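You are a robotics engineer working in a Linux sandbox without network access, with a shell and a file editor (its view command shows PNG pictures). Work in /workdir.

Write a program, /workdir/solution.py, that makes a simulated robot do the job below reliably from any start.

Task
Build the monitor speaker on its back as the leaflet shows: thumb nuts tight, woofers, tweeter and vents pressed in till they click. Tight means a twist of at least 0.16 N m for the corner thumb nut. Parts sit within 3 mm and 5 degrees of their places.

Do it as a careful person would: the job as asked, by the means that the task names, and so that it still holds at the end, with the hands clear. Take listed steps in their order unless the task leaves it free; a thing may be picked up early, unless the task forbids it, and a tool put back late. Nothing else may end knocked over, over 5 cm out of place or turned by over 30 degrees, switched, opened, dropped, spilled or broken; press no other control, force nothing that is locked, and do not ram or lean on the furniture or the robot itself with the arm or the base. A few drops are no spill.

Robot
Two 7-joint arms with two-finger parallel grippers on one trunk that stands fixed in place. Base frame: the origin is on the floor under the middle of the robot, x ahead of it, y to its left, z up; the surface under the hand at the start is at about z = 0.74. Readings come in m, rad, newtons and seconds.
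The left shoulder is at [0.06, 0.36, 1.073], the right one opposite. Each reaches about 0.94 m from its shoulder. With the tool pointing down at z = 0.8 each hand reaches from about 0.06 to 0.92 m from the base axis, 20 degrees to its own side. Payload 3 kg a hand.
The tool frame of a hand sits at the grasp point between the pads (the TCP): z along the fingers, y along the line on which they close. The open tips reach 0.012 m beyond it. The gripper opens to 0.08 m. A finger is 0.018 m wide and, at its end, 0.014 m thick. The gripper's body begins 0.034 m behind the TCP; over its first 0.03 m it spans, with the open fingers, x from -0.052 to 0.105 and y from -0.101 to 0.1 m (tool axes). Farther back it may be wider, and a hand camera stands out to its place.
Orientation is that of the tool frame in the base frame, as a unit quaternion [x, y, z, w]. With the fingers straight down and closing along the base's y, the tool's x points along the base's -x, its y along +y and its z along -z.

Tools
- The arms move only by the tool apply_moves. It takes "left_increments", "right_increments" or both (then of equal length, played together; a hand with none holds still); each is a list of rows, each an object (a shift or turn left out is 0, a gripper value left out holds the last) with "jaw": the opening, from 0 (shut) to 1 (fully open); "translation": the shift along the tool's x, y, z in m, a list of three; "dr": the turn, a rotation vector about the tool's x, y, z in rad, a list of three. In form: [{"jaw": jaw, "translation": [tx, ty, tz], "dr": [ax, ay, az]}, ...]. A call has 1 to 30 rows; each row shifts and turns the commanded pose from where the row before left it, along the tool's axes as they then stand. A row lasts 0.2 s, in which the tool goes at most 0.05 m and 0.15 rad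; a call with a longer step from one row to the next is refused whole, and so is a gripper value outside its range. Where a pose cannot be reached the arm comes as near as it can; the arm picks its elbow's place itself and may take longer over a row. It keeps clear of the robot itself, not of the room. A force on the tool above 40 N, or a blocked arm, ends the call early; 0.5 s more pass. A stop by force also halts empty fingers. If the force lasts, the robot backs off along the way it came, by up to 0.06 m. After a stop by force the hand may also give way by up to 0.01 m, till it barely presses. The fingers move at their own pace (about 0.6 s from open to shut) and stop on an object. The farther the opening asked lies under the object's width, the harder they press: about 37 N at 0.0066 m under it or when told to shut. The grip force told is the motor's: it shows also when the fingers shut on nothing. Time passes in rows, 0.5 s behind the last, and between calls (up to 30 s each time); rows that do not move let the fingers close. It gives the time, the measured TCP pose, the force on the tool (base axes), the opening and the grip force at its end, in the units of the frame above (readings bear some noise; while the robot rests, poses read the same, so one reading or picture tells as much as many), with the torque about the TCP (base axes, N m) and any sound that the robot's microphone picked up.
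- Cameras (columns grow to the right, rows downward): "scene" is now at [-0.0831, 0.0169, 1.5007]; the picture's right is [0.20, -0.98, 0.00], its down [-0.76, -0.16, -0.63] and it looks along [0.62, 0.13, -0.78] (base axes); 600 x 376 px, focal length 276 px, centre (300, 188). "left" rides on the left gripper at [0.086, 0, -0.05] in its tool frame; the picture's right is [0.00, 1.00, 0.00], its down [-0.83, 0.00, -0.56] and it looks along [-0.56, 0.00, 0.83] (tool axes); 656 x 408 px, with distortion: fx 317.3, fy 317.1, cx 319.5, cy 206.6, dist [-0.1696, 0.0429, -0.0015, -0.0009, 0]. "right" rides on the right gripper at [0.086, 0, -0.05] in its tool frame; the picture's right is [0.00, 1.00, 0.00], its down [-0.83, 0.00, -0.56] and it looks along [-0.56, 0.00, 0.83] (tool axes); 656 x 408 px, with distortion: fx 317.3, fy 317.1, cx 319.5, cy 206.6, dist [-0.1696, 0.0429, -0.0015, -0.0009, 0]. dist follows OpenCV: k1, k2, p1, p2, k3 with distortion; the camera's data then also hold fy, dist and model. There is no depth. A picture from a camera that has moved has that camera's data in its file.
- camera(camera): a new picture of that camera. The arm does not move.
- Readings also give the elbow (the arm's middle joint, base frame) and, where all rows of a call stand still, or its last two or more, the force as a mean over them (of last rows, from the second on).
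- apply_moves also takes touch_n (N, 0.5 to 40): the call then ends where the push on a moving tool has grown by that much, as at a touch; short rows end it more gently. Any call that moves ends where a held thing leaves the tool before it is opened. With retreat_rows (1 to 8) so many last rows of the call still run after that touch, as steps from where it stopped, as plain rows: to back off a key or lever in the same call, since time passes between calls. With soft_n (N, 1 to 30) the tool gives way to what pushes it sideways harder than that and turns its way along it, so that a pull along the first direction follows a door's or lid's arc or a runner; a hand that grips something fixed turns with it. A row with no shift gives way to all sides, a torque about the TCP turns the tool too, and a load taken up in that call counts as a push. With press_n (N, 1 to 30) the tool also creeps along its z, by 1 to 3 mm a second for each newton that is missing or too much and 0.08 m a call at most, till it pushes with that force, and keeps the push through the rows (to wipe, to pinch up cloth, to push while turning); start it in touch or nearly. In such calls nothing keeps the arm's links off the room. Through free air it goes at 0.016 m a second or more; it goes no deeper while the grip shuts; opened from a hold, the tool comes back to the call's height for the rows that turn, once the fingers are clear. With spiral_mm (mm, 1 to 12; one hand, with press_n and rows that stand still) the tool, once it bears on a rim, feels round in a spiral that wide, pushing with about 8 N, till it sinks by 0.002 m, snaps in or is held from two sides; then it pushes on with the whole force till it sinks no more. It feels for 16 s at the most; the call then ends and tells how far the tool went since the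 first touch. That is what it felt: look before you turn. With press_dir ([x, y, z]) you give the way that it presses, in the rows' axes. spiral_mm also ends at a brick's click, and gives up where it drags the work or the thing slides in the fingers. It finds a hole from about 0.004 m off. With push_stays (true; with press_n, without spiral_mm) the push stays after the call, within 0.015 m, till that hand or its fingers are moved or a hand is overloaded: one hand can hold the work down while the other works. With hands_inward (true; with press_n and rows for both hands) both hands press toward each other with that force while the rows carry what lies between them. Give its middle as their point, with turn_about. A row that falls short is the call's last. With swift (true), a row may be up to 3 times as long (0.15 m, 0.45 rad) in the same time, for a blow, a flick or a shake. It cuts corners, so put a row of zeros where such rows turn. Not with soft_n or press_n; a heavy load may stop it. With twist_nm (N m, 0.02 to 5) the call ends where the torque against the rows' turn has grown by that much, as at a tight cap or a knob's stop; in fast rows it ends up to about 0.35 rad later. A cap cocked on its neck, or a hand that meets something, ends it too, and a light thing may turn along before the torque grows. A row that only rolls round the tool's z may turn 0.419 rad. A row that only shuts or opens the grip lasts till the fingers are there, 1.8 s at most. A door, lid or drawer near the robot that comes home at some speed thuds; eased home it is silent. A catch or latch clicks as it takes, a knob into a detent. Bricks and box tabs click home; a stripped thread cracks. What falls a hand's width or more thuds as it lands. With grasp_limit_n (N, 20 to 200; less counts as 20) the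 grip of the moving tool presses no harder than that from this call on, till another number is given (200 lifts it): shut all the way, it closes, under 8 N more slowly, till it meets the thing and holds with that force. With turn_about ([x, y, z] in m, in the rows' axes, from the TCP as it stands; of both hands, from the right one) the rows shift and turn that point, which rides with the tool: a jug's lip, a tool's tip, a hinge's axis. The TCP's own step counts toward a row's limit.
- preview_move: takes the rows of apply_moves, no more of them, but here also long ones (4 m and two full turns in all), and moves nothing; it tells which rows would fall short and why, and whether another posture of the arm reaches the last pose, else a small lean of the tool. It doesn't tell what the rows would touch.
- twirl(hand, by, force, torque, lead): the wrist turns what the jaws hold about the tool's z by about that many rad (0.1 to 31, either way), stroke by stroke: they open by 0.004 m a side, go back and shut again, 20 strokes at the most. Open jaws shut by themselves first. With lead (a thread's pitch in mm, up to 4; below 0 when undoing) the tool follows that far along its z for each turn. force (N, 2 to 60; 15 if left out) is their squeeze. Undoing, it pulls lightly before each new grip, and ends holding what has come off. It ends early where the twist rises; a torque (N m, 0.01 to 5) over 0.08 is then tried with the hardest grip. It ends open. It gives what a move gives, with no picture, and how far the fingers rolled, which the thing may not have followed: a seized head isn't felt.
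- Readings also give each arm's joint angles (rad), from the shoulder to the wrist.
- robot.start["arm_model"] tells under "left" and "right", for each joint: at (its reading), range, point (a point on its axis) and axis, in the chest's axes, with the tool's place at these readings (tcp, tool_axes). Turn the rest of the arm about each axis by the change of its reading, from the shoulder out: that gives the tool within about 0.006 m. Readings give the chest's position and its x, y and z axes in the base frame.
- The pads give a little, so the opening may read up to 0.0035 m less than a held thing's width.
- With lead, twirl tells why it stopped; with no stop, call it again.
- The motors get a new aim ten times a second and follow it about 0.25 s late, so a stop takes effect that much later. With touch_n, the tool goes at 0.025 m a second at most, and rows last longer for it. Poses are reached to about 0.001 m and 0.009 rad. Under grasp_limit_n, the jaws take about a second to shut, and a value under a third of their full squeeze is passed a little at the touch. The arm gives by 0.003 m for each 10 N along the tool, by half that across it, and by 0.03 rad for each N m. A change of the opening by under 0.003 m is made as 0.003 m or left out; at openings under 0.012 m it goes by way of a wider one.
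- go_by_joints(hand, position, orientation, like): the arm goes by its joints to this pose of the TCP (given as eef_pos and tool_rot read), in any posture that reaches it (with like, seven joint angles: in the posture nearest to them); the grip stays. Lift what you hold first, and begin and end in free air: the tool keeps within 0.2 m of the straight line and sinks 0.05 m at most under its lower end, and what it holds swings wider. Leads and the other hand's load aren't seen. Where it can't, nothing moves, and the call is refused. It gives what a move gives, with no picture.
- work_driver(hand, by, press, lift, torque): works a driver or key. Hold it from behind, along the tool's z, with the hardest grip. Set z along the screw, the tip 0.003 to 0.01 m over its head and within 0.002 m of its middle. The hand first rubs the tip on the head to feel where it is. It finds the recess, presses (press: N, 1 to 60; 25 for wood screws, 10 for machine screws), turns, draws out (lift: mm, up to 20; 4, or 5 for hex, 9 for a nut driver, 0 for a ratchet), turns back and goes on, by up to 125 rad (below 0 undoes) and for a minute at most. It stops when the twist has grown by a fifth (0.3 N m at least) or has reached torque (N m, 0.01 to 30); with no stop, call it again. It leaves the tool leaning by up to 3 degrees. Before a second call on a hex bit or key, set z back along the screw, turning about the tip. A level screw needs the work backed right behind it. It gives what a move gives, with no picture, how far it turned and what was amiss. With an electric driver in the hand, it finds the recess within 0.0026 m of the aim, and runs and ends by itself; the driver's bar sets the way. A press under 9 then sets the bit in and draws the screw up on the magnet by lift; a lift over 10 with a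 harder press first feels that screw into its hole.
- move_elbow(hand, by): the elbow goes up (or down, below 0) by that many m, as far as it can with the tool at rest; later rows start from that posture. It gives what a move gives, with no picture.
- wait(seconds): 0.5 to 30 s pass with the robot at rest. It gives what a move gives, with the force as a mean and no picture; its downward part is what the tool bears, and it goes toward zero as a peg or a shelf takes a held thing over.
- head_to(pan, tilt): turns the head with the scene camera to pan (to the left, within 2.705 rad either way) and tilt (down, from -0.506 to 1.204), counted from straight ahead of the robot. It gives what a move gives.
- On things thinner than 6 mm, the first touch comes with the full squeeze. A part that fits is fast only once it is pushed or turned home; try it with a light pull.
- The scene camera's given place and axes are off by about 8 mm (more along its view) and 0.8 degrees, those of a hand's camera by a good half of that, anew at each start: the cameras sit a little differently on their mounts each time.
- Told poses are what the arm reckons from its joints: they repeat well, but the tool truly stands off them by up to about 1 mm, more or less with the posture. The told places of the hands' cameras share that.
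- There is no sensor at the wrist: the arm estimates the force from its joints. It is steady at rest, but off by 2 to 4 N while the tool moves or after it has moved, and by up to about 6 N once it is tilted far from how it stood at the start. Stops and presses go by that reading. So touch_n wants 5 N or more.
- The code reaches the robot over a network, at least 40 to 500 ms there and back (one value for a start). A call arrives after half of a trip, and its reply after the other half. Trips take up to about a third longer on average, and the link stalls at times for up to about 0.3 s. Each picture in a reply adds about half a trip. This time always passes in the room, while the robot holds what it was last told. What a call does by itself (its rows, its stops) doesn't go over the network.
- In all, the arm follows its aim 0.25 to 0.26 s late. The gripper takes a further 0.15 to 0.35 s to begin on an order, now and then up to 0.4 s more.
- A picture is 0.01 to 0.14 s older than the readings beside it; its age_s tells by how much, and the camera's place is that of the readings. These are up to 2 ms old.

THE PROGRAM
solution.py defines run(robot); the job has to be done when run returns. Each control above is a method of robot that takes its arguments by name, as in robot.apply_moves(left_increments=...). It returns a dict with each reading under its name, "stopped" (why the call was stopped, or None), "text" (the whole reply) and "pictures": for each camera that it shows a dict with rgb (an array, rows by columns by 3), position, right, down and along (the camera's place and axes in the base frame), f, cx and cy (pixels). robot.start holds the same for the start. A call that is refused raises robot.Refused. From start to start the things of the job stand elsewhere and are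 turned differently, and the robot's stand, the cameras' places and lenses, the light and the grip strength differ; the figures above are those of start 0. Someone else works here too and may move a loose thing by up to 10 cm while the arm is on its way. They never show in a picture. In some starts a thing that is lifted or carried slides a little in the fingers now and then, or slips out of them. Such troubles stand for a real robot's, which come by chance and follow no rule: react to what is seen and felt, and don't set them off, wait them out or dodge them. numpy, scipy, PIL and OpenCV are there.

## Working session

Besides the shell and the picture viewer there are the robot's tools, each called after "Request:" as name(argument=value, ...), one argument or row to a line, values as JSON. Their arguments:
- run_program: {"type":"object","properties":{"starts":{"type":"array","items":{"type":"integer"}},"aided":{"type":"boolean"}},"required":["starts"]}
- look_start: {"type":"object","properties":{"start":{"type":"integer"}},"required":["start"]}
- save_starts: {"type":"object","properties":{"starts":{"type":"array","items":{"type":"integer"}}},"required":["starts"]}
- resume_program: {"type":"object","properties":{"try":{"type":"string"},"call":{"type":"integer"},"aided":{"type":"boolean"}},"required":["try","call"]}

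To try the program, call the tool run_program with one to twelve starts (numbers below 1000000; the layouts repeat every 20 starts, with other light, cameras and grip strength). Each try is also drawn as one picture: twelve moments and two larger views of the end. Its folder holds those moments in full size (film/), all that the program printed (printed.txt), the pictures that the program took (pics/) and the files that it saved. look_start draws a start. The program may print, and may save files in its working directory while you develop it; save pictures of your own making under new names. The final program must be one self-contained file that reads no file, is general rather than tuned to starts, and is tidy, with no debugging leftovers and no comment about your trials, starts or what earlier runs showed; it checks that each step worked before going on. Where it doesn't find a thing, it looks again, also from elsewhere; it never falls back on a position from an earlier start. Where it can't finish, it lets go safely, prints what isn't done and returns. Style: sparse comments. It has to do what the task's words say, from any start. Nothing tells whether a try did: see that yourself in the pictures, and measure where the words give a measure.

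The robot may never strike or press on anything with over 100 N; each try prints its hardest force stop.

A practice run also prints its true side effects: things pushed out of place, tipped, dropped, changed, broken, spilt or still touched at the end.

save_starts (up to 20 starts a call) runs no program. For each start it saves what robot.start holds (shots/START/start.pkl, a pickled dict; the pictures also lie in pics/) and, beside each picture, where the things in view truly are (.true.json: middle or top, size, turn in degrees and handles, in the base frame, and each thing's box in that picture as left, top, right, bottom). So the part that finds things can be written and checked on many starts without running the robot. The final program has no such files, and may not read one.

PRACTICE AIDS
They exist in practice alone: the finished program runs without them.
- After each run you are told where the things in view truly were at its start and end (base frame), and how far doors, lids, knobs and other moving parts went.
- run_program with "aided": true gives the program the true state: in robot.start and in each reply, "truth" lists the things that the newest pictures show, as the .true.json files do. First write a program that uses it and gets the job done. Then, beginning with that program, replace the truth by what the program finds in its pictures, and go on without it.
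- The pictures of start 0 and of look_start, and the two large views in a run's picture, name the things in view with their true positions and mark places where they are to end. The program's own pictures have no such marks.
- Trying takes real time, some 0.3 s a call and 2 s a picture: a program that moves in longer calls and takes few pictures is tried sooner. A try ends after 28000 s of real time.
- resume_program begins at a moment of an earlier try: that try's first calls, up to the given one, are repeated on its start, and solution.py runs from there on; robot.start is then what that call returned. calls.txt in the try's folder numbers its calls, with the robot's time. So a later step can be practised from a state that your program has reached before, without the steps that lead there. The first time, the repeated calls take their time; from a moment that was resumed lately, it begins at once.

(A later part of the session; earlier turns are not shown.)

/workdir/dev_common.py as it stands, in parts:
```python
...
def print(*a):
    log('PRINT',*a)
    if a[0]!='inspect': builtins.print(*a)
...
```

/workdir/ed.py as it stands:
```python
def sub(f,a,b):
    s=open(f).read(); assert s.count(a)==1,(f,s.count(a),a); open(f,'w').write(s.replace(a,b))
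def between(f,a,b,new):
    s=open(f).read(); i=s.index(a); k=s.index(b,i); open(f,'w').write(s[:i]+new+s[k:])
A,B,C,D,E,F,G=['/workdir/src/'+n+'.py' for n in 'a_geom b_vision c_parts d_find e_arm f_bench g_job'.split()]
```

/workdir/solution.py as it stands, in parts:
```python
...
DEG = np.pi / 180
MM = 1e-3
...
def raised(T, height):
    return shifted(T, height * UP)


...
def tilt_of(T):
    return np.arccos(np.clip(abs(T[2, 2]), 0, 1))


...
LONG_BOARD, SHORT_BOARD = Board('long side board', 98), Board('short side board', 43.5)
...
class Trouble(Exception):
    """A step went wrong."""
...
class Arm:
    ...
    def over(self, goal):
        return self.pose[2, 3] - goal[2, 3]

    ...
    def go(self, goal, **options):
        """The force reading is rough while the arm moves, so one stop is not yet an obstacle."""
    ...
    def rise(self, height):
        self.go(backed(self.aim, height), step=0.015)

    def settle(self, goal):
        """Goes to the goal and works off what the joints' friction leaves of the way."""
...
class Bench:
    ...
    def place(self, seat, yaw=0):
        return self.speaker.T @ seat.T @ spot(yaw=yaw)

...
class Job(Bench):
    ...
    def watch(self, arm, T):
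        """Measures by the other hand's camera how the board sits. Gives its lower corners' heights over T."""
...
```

View /workdir/v/end060.png

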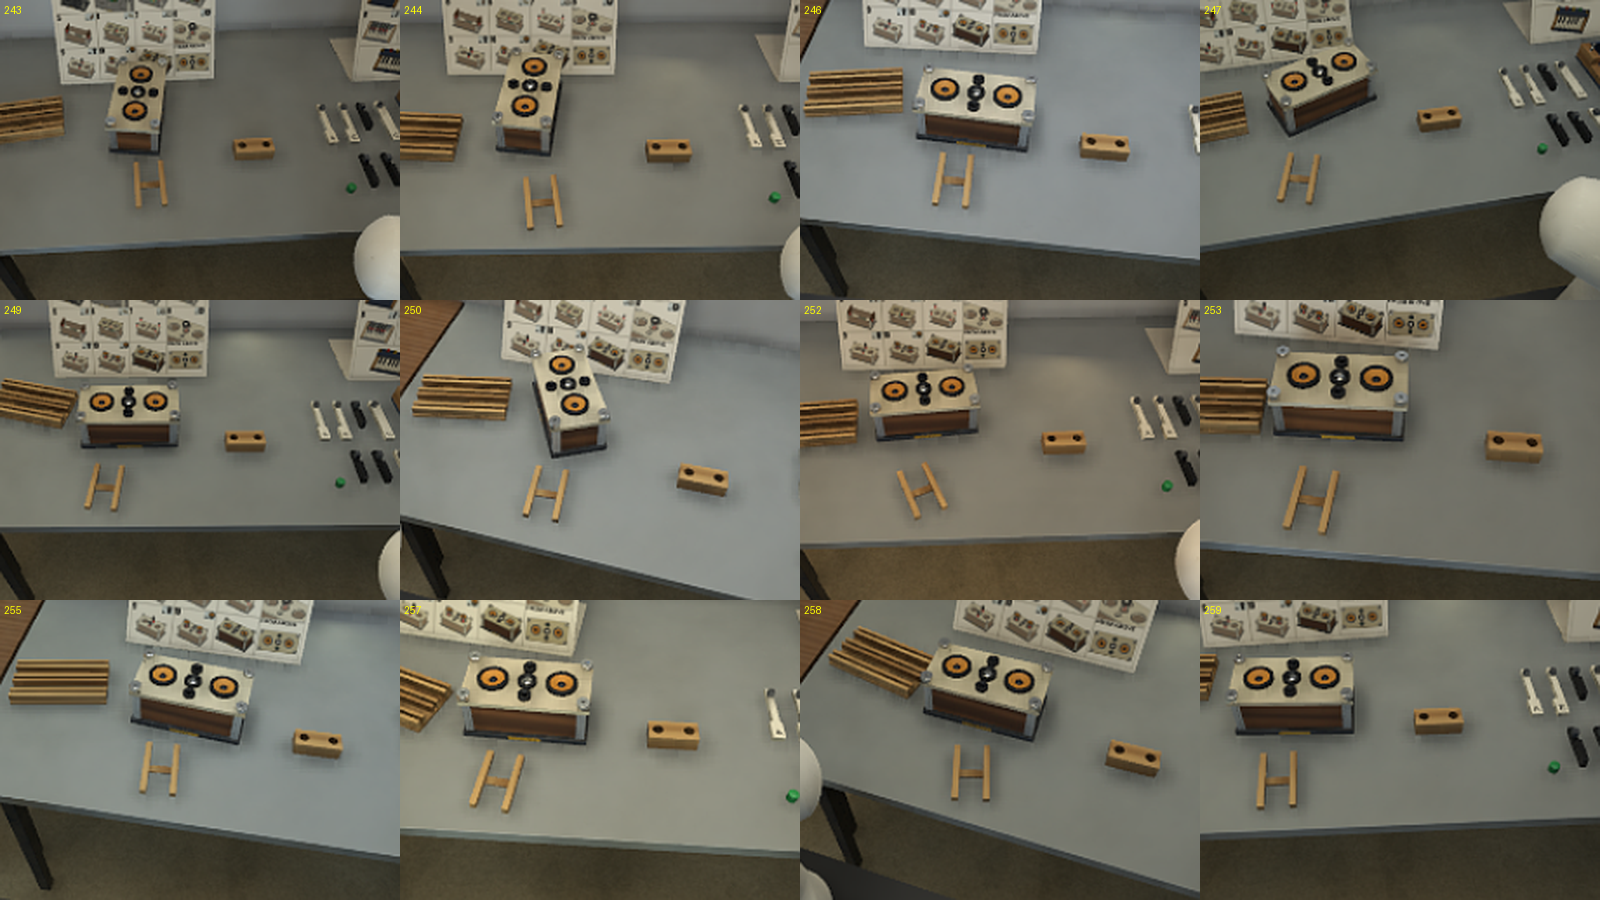

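Request:
run_program(
  starts=[260,261,262,265,268,271,274,276],
)

```text
start 260: the program ran to its end; ended at 1968 s after 785 calls; force stops 0; side effects: none; picture: runs/061_start260/film.png
truly, at the start (base frame, m): speaker frame middle [0.597, 0.145, 0.792], turned -88.0 degrees; crossover board middle [0.411, -0.139, 0.75], turned -90.0 degrees; damping pad middle [0.418, 0.45, 0.755], turned -132.0 degrees; damping pad middle [0.455, 0.349, 0.755], turned -44.0 degrees; long side board middle [0.612, 0.385, 0.783], turned -90.0 degrees; long side board middle [0.657, 0.385, 0.783], turned -90.0 degrees; short side board middle [0.567, 0.443, 0.783], turned -90.0 degrees; short side board middle [0.567, 0.327, 0.783], turned -90.0 degrees; front baffle middle [0.457, 0.13, 0.758], turned -90.0 degrees; corner thumb nut middle [0.552, -0.276, 0.747], turned 38.0 degrees; corner thumb nut middle [0.451, -0.292, 0.747], turned 34.0 degrees; corner thumb nut middle [0.367, 0.045, 0.747], turned 25.0 degrees; corner thumb nut middle [0.43, -0.037, 0.747], turned -29.0 degrees; tweeter middle [0.738, 0.262, 0.752], turned 12.0 degrees; bass vent middle [0.6, -0.017, 0.751], turned -67.0 degrees; bass vent middle [0.622, -0.183, 0.751], turned 139.0 degrees
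truly, at the end (base frame, m): speaker frame middle [0.597, 0.141, 0.792], turned -87.0 degrees; long side board middle [0.548, 0.138, 0.789], turned -87.0 degrees; short side board middle [0.591, 0.244, 0.789], turned 3.0 degrees; short side board middle [0.603, 0.037, 0.789], turned 3.0 degrees; front baffle middle [0.597, 0.14, 0.828], turned -87.0 degrees; corner thumb nut middle [0.554, 0.034, 0.84], turned 48.0 degrees; corner thumb nut middle [0.651, 0.039, 0.84], turned 36.0 degrees; corner thumb nut middle [0.542, 0.242, 0.84], turned 86.0 degrees; corner thumb nut middle [0.64, 0.247, 0.84], turned -55.0 degrees; tweeter middle [0.597, 0.14, 0.829], turned 76.0 degrees; bass vent middle [0.561, 0.138, 0.822], turned 17.0 degrees; bass vent middle [0.633, 0.142, 0.822], turned -4.0 degrees; woofer middle [0.601, 0.078, 0.822], turned -150.0 degrees; woofer middle [0.593, 0.202, 0.822], turned 115.0 degrees; top panel middle [0.42, -0.69, 0.758], turned -90.0 degrees; panel rest middle [0.42, -0.69, 0.747], turned -90.0 degrees
damping pad: it does not sit right
the speaker is built

start 261: the program ran to its end; ended at 1406 s after 661 calls; force stops 0; side effects: none; picture: runs/061_start261/film.png
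truly, at the start (base frame, m): speaker frame middle [0.623, 0.115, 0.792], turned -92.0 degrees; crossover board middle [0.49, -0.041, 0.75], turned -168.0 degrees; damping pad middle [0.409, 0.465, 0.755], turned -172.0 degrees; damping pad middle [0.414, 0.367, 0.755], turned -94.0 degrees; long side board middle [0.568, 0.387, 0.783], turned -66.0 degrees; long side board middle [0.609, 0.406, 0.783], turned -66.0 degrees; short side board middle [0.503, 0.423, 0.783], turned -66.0 degrees; short side board middle [0.55, 0.316, 0.783], turned -66.0 degrees; front baffle middle [0.457, 0.13, 0.758], turned -90.0 degrees; corner thumb nut middle [0.412, -0.183, 0.747], turned -137.0 degrees; corner thumb nut middle [0.45, -0.295, 0.747], turned -77.0 degrees; corner thumb nut middle [0.384, -0.118, 0.747], turned -84.0 degrees; corner thumb nut middle [0.452, -0.114, 0.747], turned 20.0 degrees; tweeter middle [0.736, -0.181, 0.752], turned 55.0 degrees; bass vent middle [0.663, -0.229, 0.751], turned -112.0 degrees; bass vent middle [0.567, -0.237, 0.751], turned -135.0 degrees
truly, at the end (base frame, m): speaker frame middle [0.626, 0.114, 0.792], turned -94.0 degrees; long side board middle [0.578, 0.118, 0.789], turned -94.0 degrees; short side board middle [0.619, 0.011, 0.789], turned -4.0 degrees; short side board middle [0.634, 0.217, 0.789], turned -4.0 degrees; front baffle middle [0.627, 0.113, 0.828], turned -94.0 degrees; corner thumb nut middle [0.683, 0.214, 0.84], turned -155.0 degrees; corner thumb nut middle [0.57, 0.014, 0.84], turned -78.0 degrees; corner thumb nut middle [0.585, 0.221, 0.84], turned -54.0 degrees; corner thumb nut middle [0.668, 0.007, 0.84], turned 16.0 degrees; tweeter middle [0.627, 0.113, 0.829], turned 87.0 degrees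; bass vent middle [0.663, 0.111, 0.822], turned -2.0 degrees; bass vent middle [0.591, 0.116, 0.822], turned 1.0 degrees; woofer middle [0.632, 0.175, 0.822], turned 173.0 degrees; woofer middle [0.623, 0.052, 0.822], turned -137.0 degrees; top panel middle [0.42, -0.69, 0.758], turned -90.0 degrees; panel rest middle [0.42, -0.69, 0.747], turned -90.0 degrees
the speaker is built

start 262: the program ran to its end; ended at 1507 s after 678 calls; force stops 0; side effects: none; picture: runs/061_start262/film.png
truly, at the start (base frame, m): speaker frame middle [0.499, 0.034, 0.792], turned -87.0 degrees; crossover board middle [0.315, -0.159, 0.75], turned -129.0 degrees; damping pad middle [0.599, 0.217, 0.755], turned -27.0 degrees; damping pad middle [0.342, 0.288, 0.755], turned 168.0 degrees; long side board middle [0.466, 0.303, 0.783], turned -88.0 degrees; long side board middle [0.511, 0.304, 0.783], turned -88.0 degrees; short side board middle [0.42, 0.36, 0.783], turned -88.0 degrees; short side board middle [0.423, 0.244, 0.783], turned -88.0 degrees; front baffle middle [0.344, 0.029, 0.758], turned -94.0 degrees; corner thumb nut middle [0.631, -0.189, 0.747], turned -1.0 degrees; corner thumb nut middle [0.358, -0.286, 0.747], turned -24.0 degrees; corner thumb nut middle [0.659, -0.239, 0.747], turned 93.0 degrees; corner thumb nut middle [0.54, -0.383, 0.747], turned -94.0 degrees; tweeter middle [0.482, -0.166, 0.752], turned -150.0 degrees; bass vent middle [0.412, -0.149, 0.751], turned 145.0 degrees; bass vent middle [0.481, -0.367, 0.751], turned -114.0 degrees
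truly, at the end (base frame, m): speaker frame middle [0.498, 0.029, 0.792], turned -89.0 degrees; long side board middle [0.45, 0.028, 0.789], turned -89.0 degrees; short side board middle [0.501, -0.074, 0.789], turned -179.0 degrees; front baffle middle [0.498, 0.029, 0.828], turned -89.0 degrees; corner thumb nut middle [0.448, 0.133, 0.84], turned -6.0 degrees; corner thumb nut middle [0.546, 0.134, 0.84], turned -39.0 degrees; corner thumb nut middle [0.451, -0.075, 0.84], turned 69.0 degrees; corner thumb nut middle [0.549, -0.074, 0.84], turned -44.0 degrees; tweeter middle [0.498, 0.029, 0.829], turned -174.0 degrees; bass vent middle [0.462, 0.029, 0.822], turned 169.0 degrees; bass vent middle [0.534, 0.03, 0.822], turned 14.0 degrees; woofer middle [0.498, 0.091, 0.822], turned 171.0 degrees; woofer middle [0.499, -0.033, 0.822], turned 59.0 degrees; white piano key middle [0.373, -0.615, 0.752], turned -88.0 degrees; black piano key middle [0.393, -0.563, 0.752], turned -90.0 degrees; black piano key middle [0.393, -0.511, 0.752], turned -91.0 degrees
the speaker is built

start 265: the program ran to its end; ended at 1742 s after 766 calls; force stops 0; side effects: none; picture: runs/061_start265/film.png
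truly, at the start (base frame, m): speaker frame middle [0.653, 0.181, 0.792], turned -87.0 degrees; crossover board middle [0.453, 0.001, 0.75], turned 23.0 degrees; damping pad middle [0.797, 0.341, 0.755], turned -120.0 degrees; damping pad middle [0.467, 0.389, 0.755], turned -38.0 degrees; long side board middle [0.653, 0.429, 0.783], turned -81.0 degrees; long side board middle [0.697, 0.437, 0.783], turned -81.0 degrees; short side board middle [0.599, 0.48, 0.783], turned -81.0 degrees; short side board middle [0.617, 0.365, 0.783], turned -81.0 degrees; front baffle middle [0.507, 0.18, 0.758], turned -90.0 degrees; corner thumb nut middle [0.567, 0.007, 0.747], turned 179.0 degrees; corner thumb nut middle [0.769, 0.021, 0.747], turned 67.0 degrees; corner thumb nut middle [0.746, -0.05, 0.747], turned 56.0 degrees; corner thumb nut middle [0.44, -0.111, 0.747], turned 21.0 degrees; tweeter middle [0.774, 0.221, 0.752], turned 33.0 degrees; bass vent middle [0.479, -0.193, 0.751], turned -84.0 degrees; bass vent middle [0.546, -0.106, 0.751], turned 116.0 degrees
truly, at the end (base frame, m): speaker frame middle [0.65, 0.177, 0.792], turned -88.0 degrees; long side board middle [0.601, 0.176, 0.789], turned -88.0 degrees; short side board middle [0.647, 0.28, 0.789], turned 2.0 degrees; short side board middle [0.655, 0.073, 0.789], turned 2.0 degrees; front baffle middle [0.65, 0.176, 0.828], turned -88.0 degrees; corner thumb nut middle [0.703, 0.075, 0.84], turned 47.0 degrees; corner thumb nut middle [0.597, 0.279, 0.84], turned -73.0 degrees; corner thumb nut middle [0.605, 0.071, 0.84], turned 7.0 degrees; corner thumb nut middle [0.695, 0.282, 0.84], turned 38.0 degrees; tweeter middle [0.65, 0.176, 0.829], turned 148.0 degrees; bass vent middle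 [0.686, 0.177, 0.822], turned -3.0 degrees; bass vent middle [0.614, 0.174, 0.822], turned -1.0 degrees; woofer middle [0.652, 0.114, 0.822], turned 9.0 degrees; woofer middle [0.647, 0.238, 0.822], turned 50.0 degrees; top panel middle [0.47, -0.64, 0.758], turned -90.0 degrees; panel rest middle [0.47, -0.64, 0.747], turned -90.0 degrees
crossover board: the crossover board slipped out of the fingers
the speaker is built

start 268: the program ran to its end; ended at 1535 s after 679 calls; force stops 0; side effects: none; picture: runs/061_start268/film.png
truly, at the start (base frame, m): speaker frame middle [0.563, 0.127, 0.792], turned -166.0 degrees; crossover board middle [0.524, -0.066, 0.75], turned -179.0 degrees; damping pad middle [0.359, 0.433, 0.755], turned 179.0 degrees; damping pad middle [0.378, 0.328, 0.755], turned 46.0 degrees; long side board middle [0.531, 0.339, 0.783], turned -88.0 degrees; long side board middle [0.576, 0.341, 0.783], turned -88.0 degrees; short side board middle [0.484, 0.395, 0.783], turned -88.0 degrees; short side board middle [0.489, 0.279, 0.783], turned -88.0 degrees; front baffle middle [0.359, 0.12, 0.758], turned -89.0 degrees; corner thumb nut middle [0.621, -0.162, 0.747], turned 175.0 degrees; corner thumb nut middle [0.366, -0.205, 0.747], turned 90.0 degrees; corner thumb nut middle [0.295, -0.239, 0.747], turned 127.0 degrees; corner thumb nut middle [0.455, -0.067, 0.747], turned -123.0 degrees; tweeter middle [0.567, -0.288, 0.752], turned 178.0 degrees; bass vent middle [0.546, -0.154, 0.751], turned -74.0 degrees; bass vent middle [0.473, -0.334, 0.751], turned 177.0 degrees
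truly, at the end (base frame, m): speaker frame middle [0.559, 0.13, 0.792], turned -166.0 degrees; long side board middle [0.548, 0.178, 0.789], turned 14.0 degrees; long side board middle [0.571, 0.083, 0.789], turned 14.0 degrees; short side board middle [0.458, 0.106, 0.789], turned -76.0 degrees; short side board middle [0.659, 0.155, 0.789], turned -76.0 degrees; front baffle middle [0.559, 0.131, 0.828], turned -166.0 degrees; corner thumb nut middle [0.446, 0.153, 0.84], turned -103.0 degrees; corner thumb nut middle [0.648, 0.203, 0.84], turned 92.0 degrees; corner thumb nut middle [0.672, 0.108, 0.84], turned 159.0 degrees; corner thumb nut middle [0.47, 0.058, 0.84], turned -126.0 degrees; tweeter middle [0.559, 0.131, 0.829], turned -155.0 degrees; bass vent middle [0.55, 0.166, 0.822], turned -78.0 degrees; bass vent middle [0.567, 0.096, 0.822], turned -65.0 degrees; woofer middle [0.499, 0.116, 0.822], turned -66.0 degrees; woofer middle [0.619, 0.145, 0.822], turned 110.0 degrees; white piano key middle [0.373, -0.565, 0.752], turned -88.0 degrees
the speaker is built

start 271: the program ran to its end; ended at 1263 s after 587 calls; force stops 1, the hardest at 40 N; side effects: none; picture: runs/061_start271/film.png
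truly, at the start (base frame, m): speaker frame middle [0.604, 0.088, 0.792], turned -7.0 degrees; crossover board middle [0.384, -0.119, 0.75], turned 150.0 degrees; damping pad middle [0.373, 0.358, 0.755], turned 56.0 degrees; damping pad middle [0.4, 0.261, 0.755], turned 34.0 degrees; long side board middle [0.576, 0.295, 0.783], turned -100.0 degrees; long side board middle [0.62, 0.287, 0.783], turned -100.0 degrees; short side board middle [0.542, 0.36, 0.783], turned -100.0 degrees; short side board middle [0.521, 0.246, 0.783], turned -100.0 degrees; front baffle middle [0.4, 0.087, 0.758], turned -90.0 degrees; corner thumb nut middle [0.42, -0.413, 0.747], turned -5.0 degrees; corner thumb nut middle [0.399, -0.195, 0.747], turned -99.0 degrees; corner thumb nut middle [0.349, -0.214, 0.747], turned 138.0 degrees; corner thumb nut middle [0.584, -0.134, 0.747], turned -96.0 degrees; tweeter middle [0.509, -0.151, 0.752], turned 101.0 degrees; bass vent middle [0.427, -0.254, 0.751], turned -129.0 degrees; bass vent middle [0.351, -0.349, 0.751], turned 66.0 degrees
truly, at the end (base frame, m): speaker frame middle [0.678, 0.136, 0.806], turned 105.0 degrees; crossover board middle [0.676, 0.14, 0.778], turned -75.0 degrees; damping pad middle [0.661, 0.2, 0.789], turned 105.0 degrees; damping pad middle [0.694, 0.081, 0.776], turned 105.0 degrees; long side board middle [0.626, -0.199, 0.743], turned -120.0 degrees; long side board middle [0.725, 0.151, 0.799], turned 105.0 degrees; short side board middle [0.513, 0.357, 0.783], turned -91.0 degrees; short side board middle [0.514, 0.24, 0.783], turned -91.0 degrees; front baffle middle [0.4, 0.087, 0.758], turned -90.0 degrees; corner thumb nut middle [0.42, -0.413, 0.747], turned -5.0 degrees; corner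 thumb nut middle [0.399, -0.195, 0.747], turned -99.0 degrees; corner thumb nut middle [0.349, -0.214, 0.747], turned 138.0 degrees; corner thumb nut middle [0.58, -0.134, 0.747], turned -103.0 degrees; tweeter middle [0.509, -0.151, 0.752], turned 101.0 degrees; bass vent middle [0.427, -0.254, 0.751], turned -129.0 degrees; bass vent middle [0.351, -0.349, 0.751], turned 66.0 degrees
damping pad: it does not sit right
long side board: the frame is not where it was
long side board: the left arm did not get where it was sent
long side board: the left arm did not get where it was sent
long side board: the left arm did not get where it was sent
long side board: the left arm did not get where it was sent
long side board: the fingers missed the long side board
long side board: the frame was not found
long side board: the frame was not found
stopped: the frame was not found
not done: a long side board is not fitted; a short side board is not fitted; a short side board is not fitted; a front baffle is not fitted; a thumb nut is not fitted; a thumb nut is not fitted; a thumb nut is not fitted; a thumb nut is not fitted; a tweeter is not fitted; a bass vent is not fitted; a bass vent is not fitted; a woofer is not fitted; a woofer is not fitted

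start 274: the program ran to its end; ended at 1419 s after 670 calls; force stops 0; side effects: none; picture: runs/061_start274/film.png
truly, at the start (base frame, m): speaker frame middle [0.573, 0.149, 0.792], turned -16.0 degrees; crossover board middle [0.415, -0.309, 0.75], turned 174.0 degrees; damping pad middle [0.39, 0.472, 0.755], turned 65.0 degrees; damping pad middle [0.439, 0.36, 0.755], turned -90.0 degrees; long side board middle [0.575, 0.363, 0.783], turned -94.0 degrees; long side board middle [0.62, 0.36, 0.783], turned -94.0 degrees; short side board middle [0.534, 0.424, 0.783], turned -94.0 degrees; short side board middle [0.526, 0.308, 0.783], turned -94.0 degrees; front baffle middle [0.357, 0.13, 0.758], turned -90.0 degrees; corner thumb nut middle [0.449, 0.007, 0.747], turned 31.0 degrees; corner thumb nut middle [0.37, -0.021, 0.747], turned -63.0 degrees; corner thumb nut middle [0.477, -0.067, 0.747], turned -48.0 degrees; corner thumb nut middle [0.547, -0.138, 0.747], turned -174.0 degrees; tweeter middle [0.656, -0.102, 0.752], turned 35.0 degrees; bass vent middle [0.302, -0.115, 0.751], turned -117.0 degrees; bass vent middle [0.371, -0.119, 0.751], turned -175.0 degrees
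truly, at the end (base frame, m): speaker frame middle [0.574, 0.15, 0.792], turned -17.0 degrees; long side board middle [0.558, 0.104, 0.789], turned -17.0 degrees; short side board middle [0.474, 0.18, 0.789], turned -107.0 degrees; front baffle middle [0.574, 0.149, 0.828], turned 163.0 degrees; corner thumb nut middle [0.688, 0.165, 0.84], turned 137.0 degrees; corner thumb nut middle [0.658, 0.072, 0.84], turned -101.0 degrees; corner thumb nut middle [0.489, 0.228, 0.84], turned -55.0 degrees; corner thumb nut middle [0.46, 0.134, 0.84], turned -177.0 degrees; tweeter middle [0.574, 0.149, 0.829], turned 78.0 degrees; bass vent middle [0.563, 0.115, 0.822], turned -119.0 degrees; bass vent middle [0.585, 0.183, 0.822], turned -113.0 degrees; woofer middle [0.633, 0.13, 0.822], turned 155.0 degrees; woofer middle [0.515, 0.168, 0.822], turned 78.0 degrees; top panel middle [0.32, -0.69, 0.758], turned -90.0 degrees; white piano key middle [0.373, -0.515, 0.752], turned -88.0 degrees; contact board middle [0.402, -0.69, 0.745], turned -90.0 degrees
the speaker is built

start 276: the program ran to its end; ended at 1613 s after 708 calls; force stops 0; side effects: none; picture: runs/061_start276/film.png
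truly, at the start (base frame, m): speaker frame middle [0.56, -0.026, 0.792], turned -162.0 degrees; crossover board middle [0.459, -0.438, 0.75], turned -178.0 degrees; damping pad middle [0.348, 0.223, 0.755], turned -128.0 degrees; damping pad middle [0.666, 0.187, 0.755], turned 44.0 degrees; long side board middle [0.518, 0.254, 0.783], turned -86.0 degrees; long side board middle [0.563, 0.257, 0.783], turned -86.0 degrees; short side board middle [0.469, 0.309, 0.783], turned -86.0 degrees; short side board middle [0.478, 0.193, 0.783], turned -86.0 degrees; front baffle middle [0.337, -0.044, 0.758], turned -86.0 degrees; corner thumb nut middle [0.476, -0.168, 0.747], turned -66.0 degrees; corner thumb nut middle [0.319, -0.316, 0.747], turned -98.0 degrees; corner thumb nut middle [0.397, -0.282, 0.747], turned -64.0 degrees; corner thumb nut middle [0.468, -0.222, 0.747], turned 130.0 degrees; tweeter middle [0.35, -0.226, 0.752], turned 164.0 degrees; bass vent middle [0.564, -0.375, 0.751], turned -51.0 degrees; bass vent middle [0.534, -0.26, 0.751], turned -99.0 degrees
truly, at the end (base frame, m): speaker frame middle [0.56, -0.024, 0.792], turned -164.0 degrees; long side board middle [0.573, -0.07, 0.789], turned -164.0 degrees; long side board middle [0.546, 0.023, 0.789], turned -164.0 degrees; short side board middle [0.46, -0.052, 0.789], turned -74.0 degrees; short side board middle [0.659, 0.006, 0.789], turned -74.0 degrees; front baffle middle [0.561, -0.023, 0.828], turned 16.0 degrees; corner thumb nut middle [0.447, -0.005, 0.84], turned -36.0 degrees; corner thumb nut middle [0.646, 0.052, 0.84], turned -85.0 degrees; corner thumb nut middle [0.474, -0.099, 0.84], turned 10.0 degrees; corner thumb nut middle [0.673, -0.042, 0.84], turned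 160.0 degrees; tweeter middle [0.561, -0.023, 0.829], turned -170.0 degrees; bass vent middle [0.571, -0.058, 0.822], turned -61.0 degrees; bass vent middle [0.551, 0.011, 0.822], turned -58.0 degrees; woofer middle [0.62, -0.007, 0.822], turned 5.0 degrees; woofer middle [0.501, -0.04, 0.822], turned 108.0 degrees; black piano key middle [0.393, -0.613, 0.752], turned -90.0 degrees
long side board: the long side board slipped out of the fingers
the speaker is built
```

```bash
cd /workdir; cmp solution.py solution_060.py && echo same; ls runs/061_start271 runs/061_start271/film; ls runs/061_start271/pics | grep png | tr '\n' ' '; sed -n '/^1[6-9][0-9] /p;/^2[0-9][0-9] /p' runs/061_start271/calls.txt | awk '{printf "%s:%s:%s ", $1,$2,substr($4,1,3)}'; sed -n '/def mount/,/def sway_down/p;/def watch_from/,/def stroke_room/p' src/g_job.py
```

```text
same
runs/061_start271:
calls.txt
film
film.png
pics
printed.txt
solution.py

runs/061_start271/film:
00_0s.png
01_35s.png
02_93s.png
03_126s.png
04_192s.png
05_273s.png
06_387s.png
07_540s.png
08_779s.png
09_933s.png
10_1108s.png
11_1263s.png
000_left.png 000_right.png 000_scene.png 005_left.png 007_left.png 009_left.png 012_left.png 018_right.png 020_right.png 023_right.png 026_right.png 030_right.png 032_right.png 035_right.png 037_right.png 046_left.png 048_left.png 051_left.png 053_left.png 062_right.png 076_right.png 079_right.png 088_right.png 095_left.png 108_left.png 111_left.png 120_left.png 126_right.png 136_right.png 139_right.png 146_right.png 154_left.png 164_left.png 167_left.png 174_left.png 179_left.png 189_left.png 191_right.png 193_left.png 194_right.png 199_right.png 208_left.png 219_left.png 221_right.png 224_left.png 225_right.png 231_right.png 243_right.png 248_left.png 249_right.png 255_right.png 265_right.png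 272_left.png 280_left.png 288_left.png 296_left.png 317_right.png 320_right.png 322_right.png 324_right.png 326_right.png 329_right.png 344_left.png 346_left.png 350_left.png 353_left.png 356_right.png 358_right.png 361_right.png 364_right.png 367_right.png 369_right.png 371_right.png 373_right.png 375_right.png 378_right.png 393_left.png 406_right.png 416_right.png 420_right.png 422_right.png 427_left.png 429_left.png 432_left.png 435_left.png 438_right.png 440_right.png 443_right.png 446_right.png 451_right.png 454_right.png 456_right.png 460_left.png 462_left.png 464_left.png 466_left.png 470_right.png 472_right.png 474_right.png 477_right.png 481_right.png 484_right.png 486_right.png 491_left.png 494_left.png 496_left.png 499_left.png 502_right.png 504_right.png 506_right.png 508_right.png 520_right.png 522_right.png 524_right.png 526_right.png 528_right.png 530_right.png 542_right.png 545_right.png 547_right.png 551_left.png 553_left.png 555_left.png 557_left.png 561_right.png 563_right.png 565_right.png 567_right.png 572_right.png 575_right.png 577_right.png 581_left.png 584_left.png 587_left.png 590_left.png 593_right.png 595_right.png 597_right.png 600_right.png 605_right.png 608_right.png 610_right.png 614_left.png 616_left.png 618_left.png 620_left.png 623_right.png 625_right.png 627_right.png 630_right.png 160:334.3:cam 161:336.6:app 162:336.9:cam 163:337.6:cam 164:338.8:app 165:339.7:app 166:345.3:app 167:345.6:cam 168:346.8:app 169:350.7:app 170:351.9:app 171:353.6:app 172:357.3:app 173:358.4:app 174:361.6:app 175:362.5:app 176:362.8:cam 177:367.6:app 178:368.5:app 179:369.5:app 180:370.4:app 181:372.1:app 182:373.5:app 183:374.8:app 184:376.0:app 185:379.2:app 186:379.5:cam 187:384.2:app 188:384.5:cam 189:387.2:app 190:387.4:cam 191:388.1:cam 192:389.4:app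 193:390.3:app 194:391.3:app 195:392.2:app 196:397.8:app 197:398.0:cam 198:399.2:app 199:400.9:app 200:403.1:app 201:404.4:app 202:407.5:app 203:408.8:app 204:411.9:app 205:413.1:app 206:416.3:app 207:417.8:app 208:418.1:cam 209:420.1:app 210:421.1:app 211:422.0:app 212:422.9:app 213:423.2:cam 214:424.5:cam 215:425.7:app 216:426.7:app 217:427.6:app 218:433.2:app 219:433.4:cam 220:434.7:app 221:437.8:app 222:439.0:app 223:442.1:app 224:443.1:app 225:446.3:app 226:447.1:app 227:450.3:app 228:452.1:app 229:452.4:cam 230:456.2:app 231:457.3:app 232:461.4:app 233:462.8:mov 234:464.3:app 235:464.5:cam 236:466.5:app 237:467.9:app 238:469.0:app 239:470.1:mov 240:471.1:app 241:472.1:mov 242:473.6:app 243:473.8:cam 244:475.7:app 245:477.0:app 246:477.9:app 247:479.0:mov 248:486.2:app 249:487.6:app 250:487.9:cam 251:491.7:app 252:493.0:app 253:494.1:app 254:495.2:mov 255:496.1:app 256:497.2:mov 257:498.6:app 258:498.9:cam 259:502.9:app 260:504.3:app 261:505.4:app 262:506.5:mov 263:512.2:app 264:513.2:app 265:517.7:app 266:518.8:app 267:519.8:app 268:520.7:app 269:521.7:app 270:523.0:app 271:524.4:app 272:525.7:app 273:527.0:app 274:528.2:app 275:532.9:app 276:533.9:app 277:537.2:app 278:537.4:cam 279:539.6:app 280:539.9:cam 281:542.0:app 282:542.2:cam 283:544.9:app 284:545.1:cam 285:547.8:app 286:548.1:cam 287:550.8:app 288:552.0:mov 289:552.2:cam 290:578.2:app 291:581.5:app 292:586.0:app 293:587.0:app 294:587.9:app 295:588.8:app 296:590.6:app 297:593.2:app 298:595.4:app 299:596.9:app     def mount(self, arm, seat):
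        part, thing, clicks = seat.part, arm.load, arm.clicks
        yaw, height = self.approach(arm, seat)
        if isinstance(part, Board):
            self.slot_in(arm, seat, yaw, height)
        elif part is PAD:
            arm.lower(raised(self.aim_at(arm, seat, yaw, height + 12 * MM), height - 1 * MM))
        elif isinstance(part, Plug):
            self.feel_in(arm, seat, yaw, part.let_go(arm.grip)[0])
        else:
            self.feel_in(arm, seat, yaw, (NUT.start if part is NUT else -1) * MM)
        if part is NUT:
            return self.tighten(arm, seat)
        arm.release()
        arm.rise((60 if part.radius > 0.03 else 30) * MM)
        thing.T = self.place(seat, yaw)
        if isinstance(part, Plug):
            self.press_home(arm, thing, clicks)
        elif not isinstance(part, Board):
            self.inspect(arm, thing, seat, yaw)
        elif height:
            self.inspect_board(self.other(arm), thing)

    def approach(self, arm, seat):
        """Brings the load high over its seat, and gives the yaw and the height at which to let it go."""
        for _ in range(3):
            cost, yaw, height = self.best_turn(arm, seat, arm.grip, arm.load)
            if cost == np.inf:
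                raise Trouble('its seat is out of reach')
            goal = self.place(seat, yaw) @ arm.grip.T
            self.travel(arm, raised(goal, max(SAFE - goal[2, 3], 0.14 if seat.part is BAFFLE else 0)))
            view = arm.look()
            if not isinstance(seat.part, Board):
                self.measure_load(arm, view, 0.55)
            if self.sight(view, self.speaker):
                return yaw, height
            self.look_for(arm, self.speaker)
        raise Trouble('the frame was not found')

    def aim_at(self, arm, seat, yaw, height):
        """Looks again from just over the seat, and sets the load that high over it."""
        arm.go(raised(self.place(seat, yaw) @ arm.grip.T, height + (50 if seat.part is BAFFLE else 8) * MM), touch_n=12)
        view = arm.look()
        self.measure_load(arm, view, 0.72)
        if seat.part is NUT and arm.grip.T[2, 3] > (NUT.top + 7) * MM:
            raise Trouble('it has slid to the fingertips')
        if not self.sight(view, self.speaker):
            yaw, _ = self.approach(arm, seat)
            arm.go(raised(self.place(seat, yaw) @ arm.grip.T, height + 8 * MM), touch_n=12)
        goal = self.place(seat, yaw) @ arm.grip.T
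        arm.settle(raised(goal, height))
        return goal

    def sway_down(self, arm, part, goal, grow):
    def watch_from(self, arm, T):
        """A pose from which the other hand sees the face of a board that this one holds over T."""
        watcher, points, best = self.other(arm), self.points(arm.load), (np.inf, None)
        limb = np.linspace(arm.shoulder, arm.wrist_point(arm.pose), 20)
        for turn in [side + a for side in (90, 270) for a in range(-60, 61, 10)]:
            yaw = yaw_of(T) + turn * DEG
            for distance in (0.2, 0.24):
                goal = upright([*T[:2, 3], 0.97] - rz(yaw) @ [distance, 0, 0], yaw, rz(yaw) @ [0, -25 * DEG, 0])
                own = np.linspace(watcher.shoulder, watcher.wrist_point(goal), 20)
                apart = np.linalg.norm(own[:, None] - limb, axis=-1).min()
                cost = watcher.strain(goal) / 2 + (wrap(turn - 90, 180) / 30) ** 2 + 20 * distance \
                    + 3 * ramp(apart, 0.28, 0.18)
                if cost < best[0] and apart > 0.18 and self.clearance(goal, 0.08, points) > 30 * MM:
                    best = cost, goal
        if best[1] is None:
            raise Trouble('the other hand cannot see the board')
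        return best[1]

    def watch(self, arm, T):
        """Measures by the other hand's camera how the board sits. Gives its lower corners' heights over T."""
        view, board = self.other(arm).look(), arm.load
        frame = Thing(self.speaker.part, self.speaker.T)
        found = locate(view, frame.part, frame.T, 5 * MM, 0, (5, 5, 1, 0, 0, 1), self.solids(self.speaker) + arm.hand)
        if not found.shows(frame.part, 0.65):
            raise Trouble('the frame is not where it was')
        frame.T = found.T
        tool = frame.T @ inv(self.speaker.T) @ arm.pose
        found = locate_held(view, board.part, tool @ inv(arm.grip.T), tool, board.part.in_hand, arm.hand + frame.solids)
        if found.share > 0.5 and found.count >= 30:
            arm.grip = arm.grip.at(inv(found.T) @ tool)
            board.T = arm.pose @ inv(arm.grip.T)
        return apply(board.T, [[s * board.part.radius, 0, 0] for s in (-1, 1)])[:, 2] - T[2, 3]

    def slot_in(self, arm, seat, yaw, height):
        part = seat.part
        self.travel(self.other(arm), self.watch_from(arm, self.place(seat)), 0.08, alone=False)
        for grow in (1, 1, 1.4, 1.4, 1.8):
            self.watch(arm, self.place(seat))
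            arm.settle(raised(self.place(seat, yaw) @ arm.grip.T, (part.rim + 8) * MM))
            self.sight(arm.look(), self.speaker)
            self.watch(arm, self.place(seat))
            goal = self.place(seat, yaw) @ arm.grip.T
            arm.settle(raised(goal, (part.rim + 4) * MM))
            self.sway_down(arm, part, goal, grow)
            if self.watch(arm, self.place(seat)).max() < (part.rim - 2) * MM:
                goal = self.place(seat, yaw) @ arm.grip.T
                arm.go(raised(goal, arm.over(goal) - 1 * MM), touch_n=12)
                for _ in range(3):
                    if arm.lower(raised(goal, height - 2 * MM), 8) < 7 * MM:
                        return
                    arm.press(6, swaying(part.sway, 12, 0.7))
            arm.rise((part.rim + 12) * MM - arm.over(goal))
        raise Trouble('it did not go into its slots')

    def stroke_room(self, arm, p, yaw):
```

View /workdir/runs/061_start271/film.png

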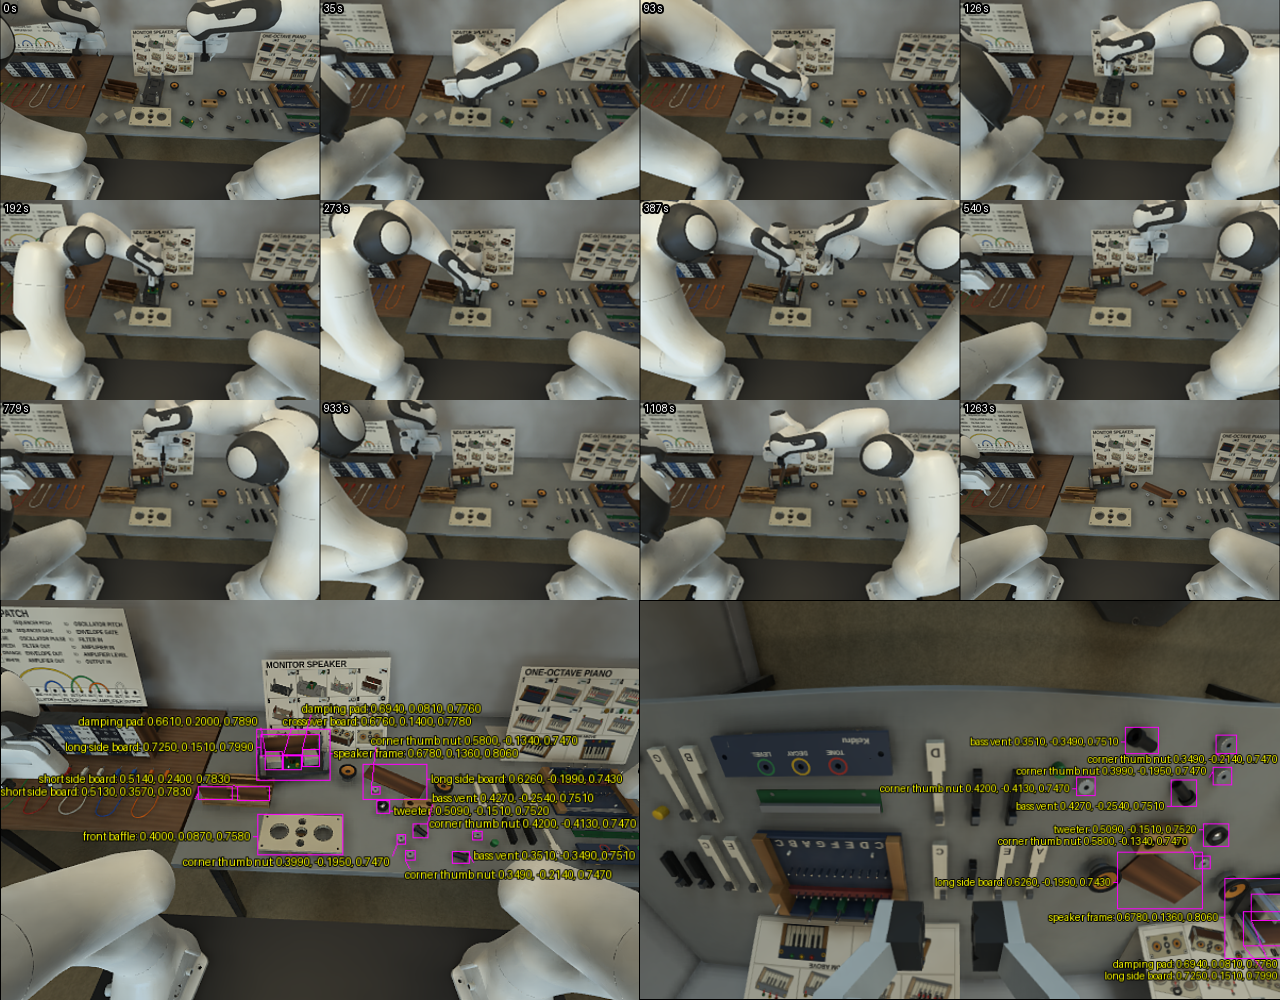

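```bash
cd /workdir && python - <<'E'
from PIL import Image, ImageDraw
import json
names='194_right 199_right 219_left 221_right 225_right 231_right 243_right 249_right 255_right 265_right 272_left 280_left'.split()
S=Image.new('RGB',(4*440,3*274))
for i,n in enumerate(names):
    im=Image.open('runs/061_start271/pics/%s.png'%n).convert('RGB').resize((440,274)); ImageDraw.Draw(im).text((4,4),n,fill='yellow'); S.paste(im,(i%4*440,i//4*274))
S.save('v/f271.png')
E
```

```text
(no output)
```

View /workdir/v/f271.png

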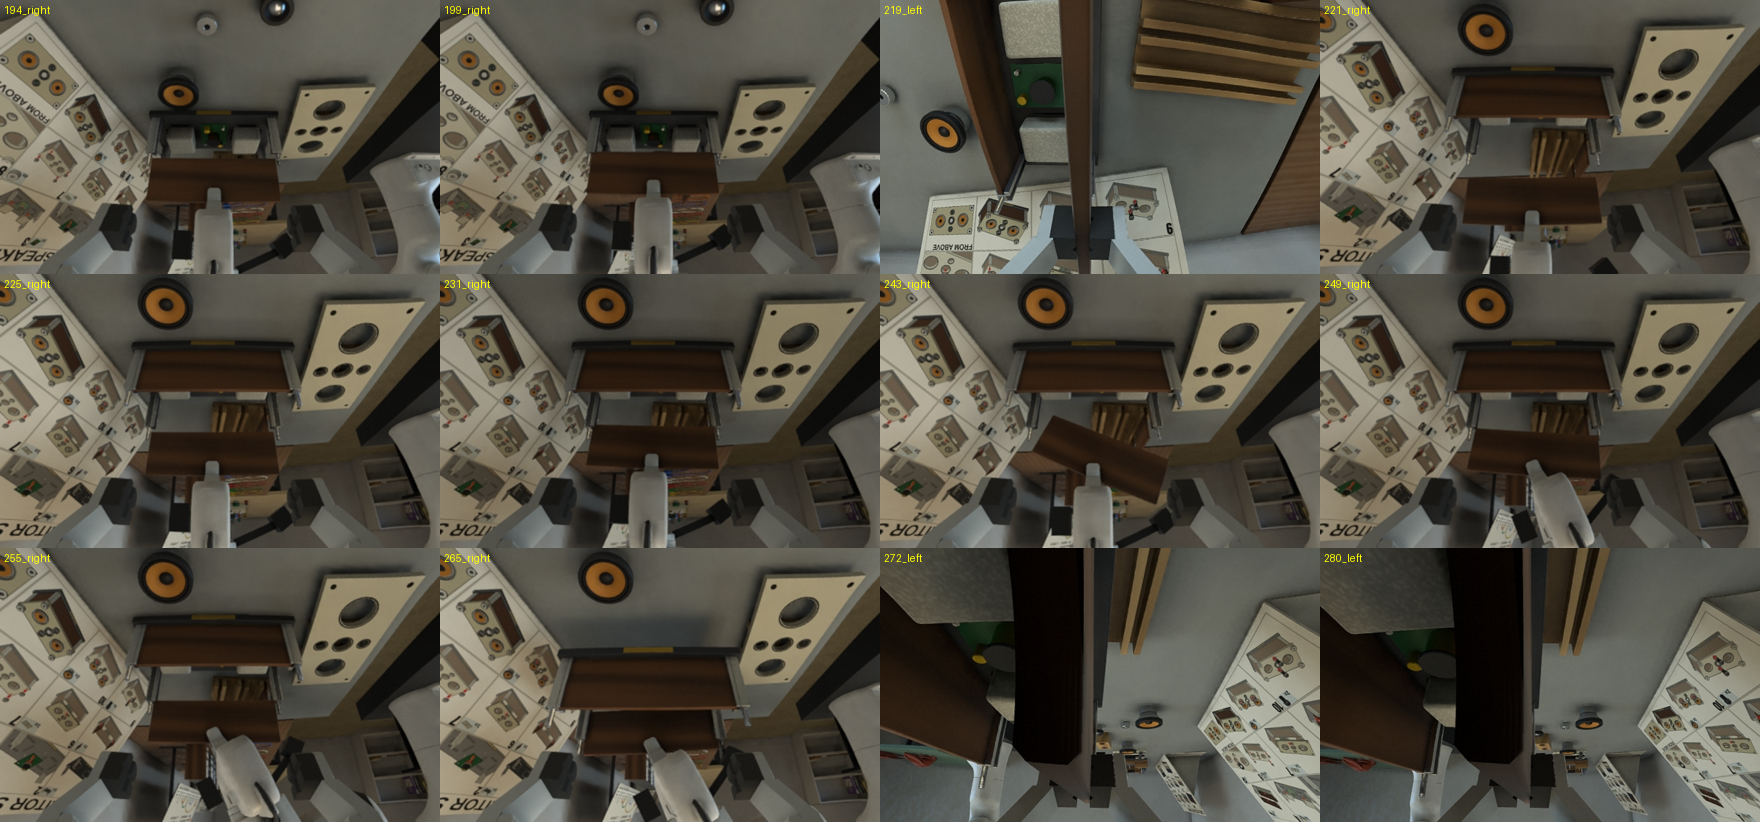

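```bash
cd /workdir && python - <<'E'
from ed import *
sub(G,'''            self.watch(arm, self.place(seat))
            arm.settle(raised(self.place(seat, yaw) @ arm.grip.T, (part.rim + 8) * MM))
''','''            self.watch(arm, self.place(seat))
            if tilt_of(arm.grip.T) > 15 * DEG:
                raise Trouble('it has turned in the fingers')
            arm.settle(raised(self.place(seat, yaw) @ arm.grip.T, (part.rim + 8) * MM))
''')
sub(G,'''            arm.rise((part.rim + 12) * MM - arm.over(goal))
        raise Trouble('it did not go into its slots')''','''            arm.go(raised(arm.aim, (part.rim + 12) * MM - arm.over(goal)), step=0.015)
        raise Trouble('it did not go into its slots')''')
E
cat src/*.py > solution.py; diff solution_060.py solution.py; grep -n "def tilt_of" -A3 solution.py; grep -n "def over(" -A3 solution.py; python -c "
import solution as s
print([round(s.tilt_of(g.T)/s.DEG,1) for g in s.LONG_BOARD.grips+s.SHORT_BOARD.grips])"
```

```text
2289a2290,2291
>             if tilt_of(arm.grip.T) > 15 * DEG:
>                 raise Trouble('it has turned in the fingers')
2303c2305
<             arm.rise((part.rim + 12) * MM - arm.over(goal))
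---
>             arm.go(raised(arm.aim, (part.rim + 12) * MM - arm.over(goal)), step=0.015)
83:def tilt_of(T):
84-    return np.arccos(np.clip(abs(T[2, 2]), 0, 1))
85-
86-
1304:    def over(self, goal):
1305-        return self.pose[2, 3] - goal[2, 3]
1306-
1307-    def bears(self):
[np.float64(0.0), np.float64(0.0), np.float64(0.0), np.float64(0.0)]
```

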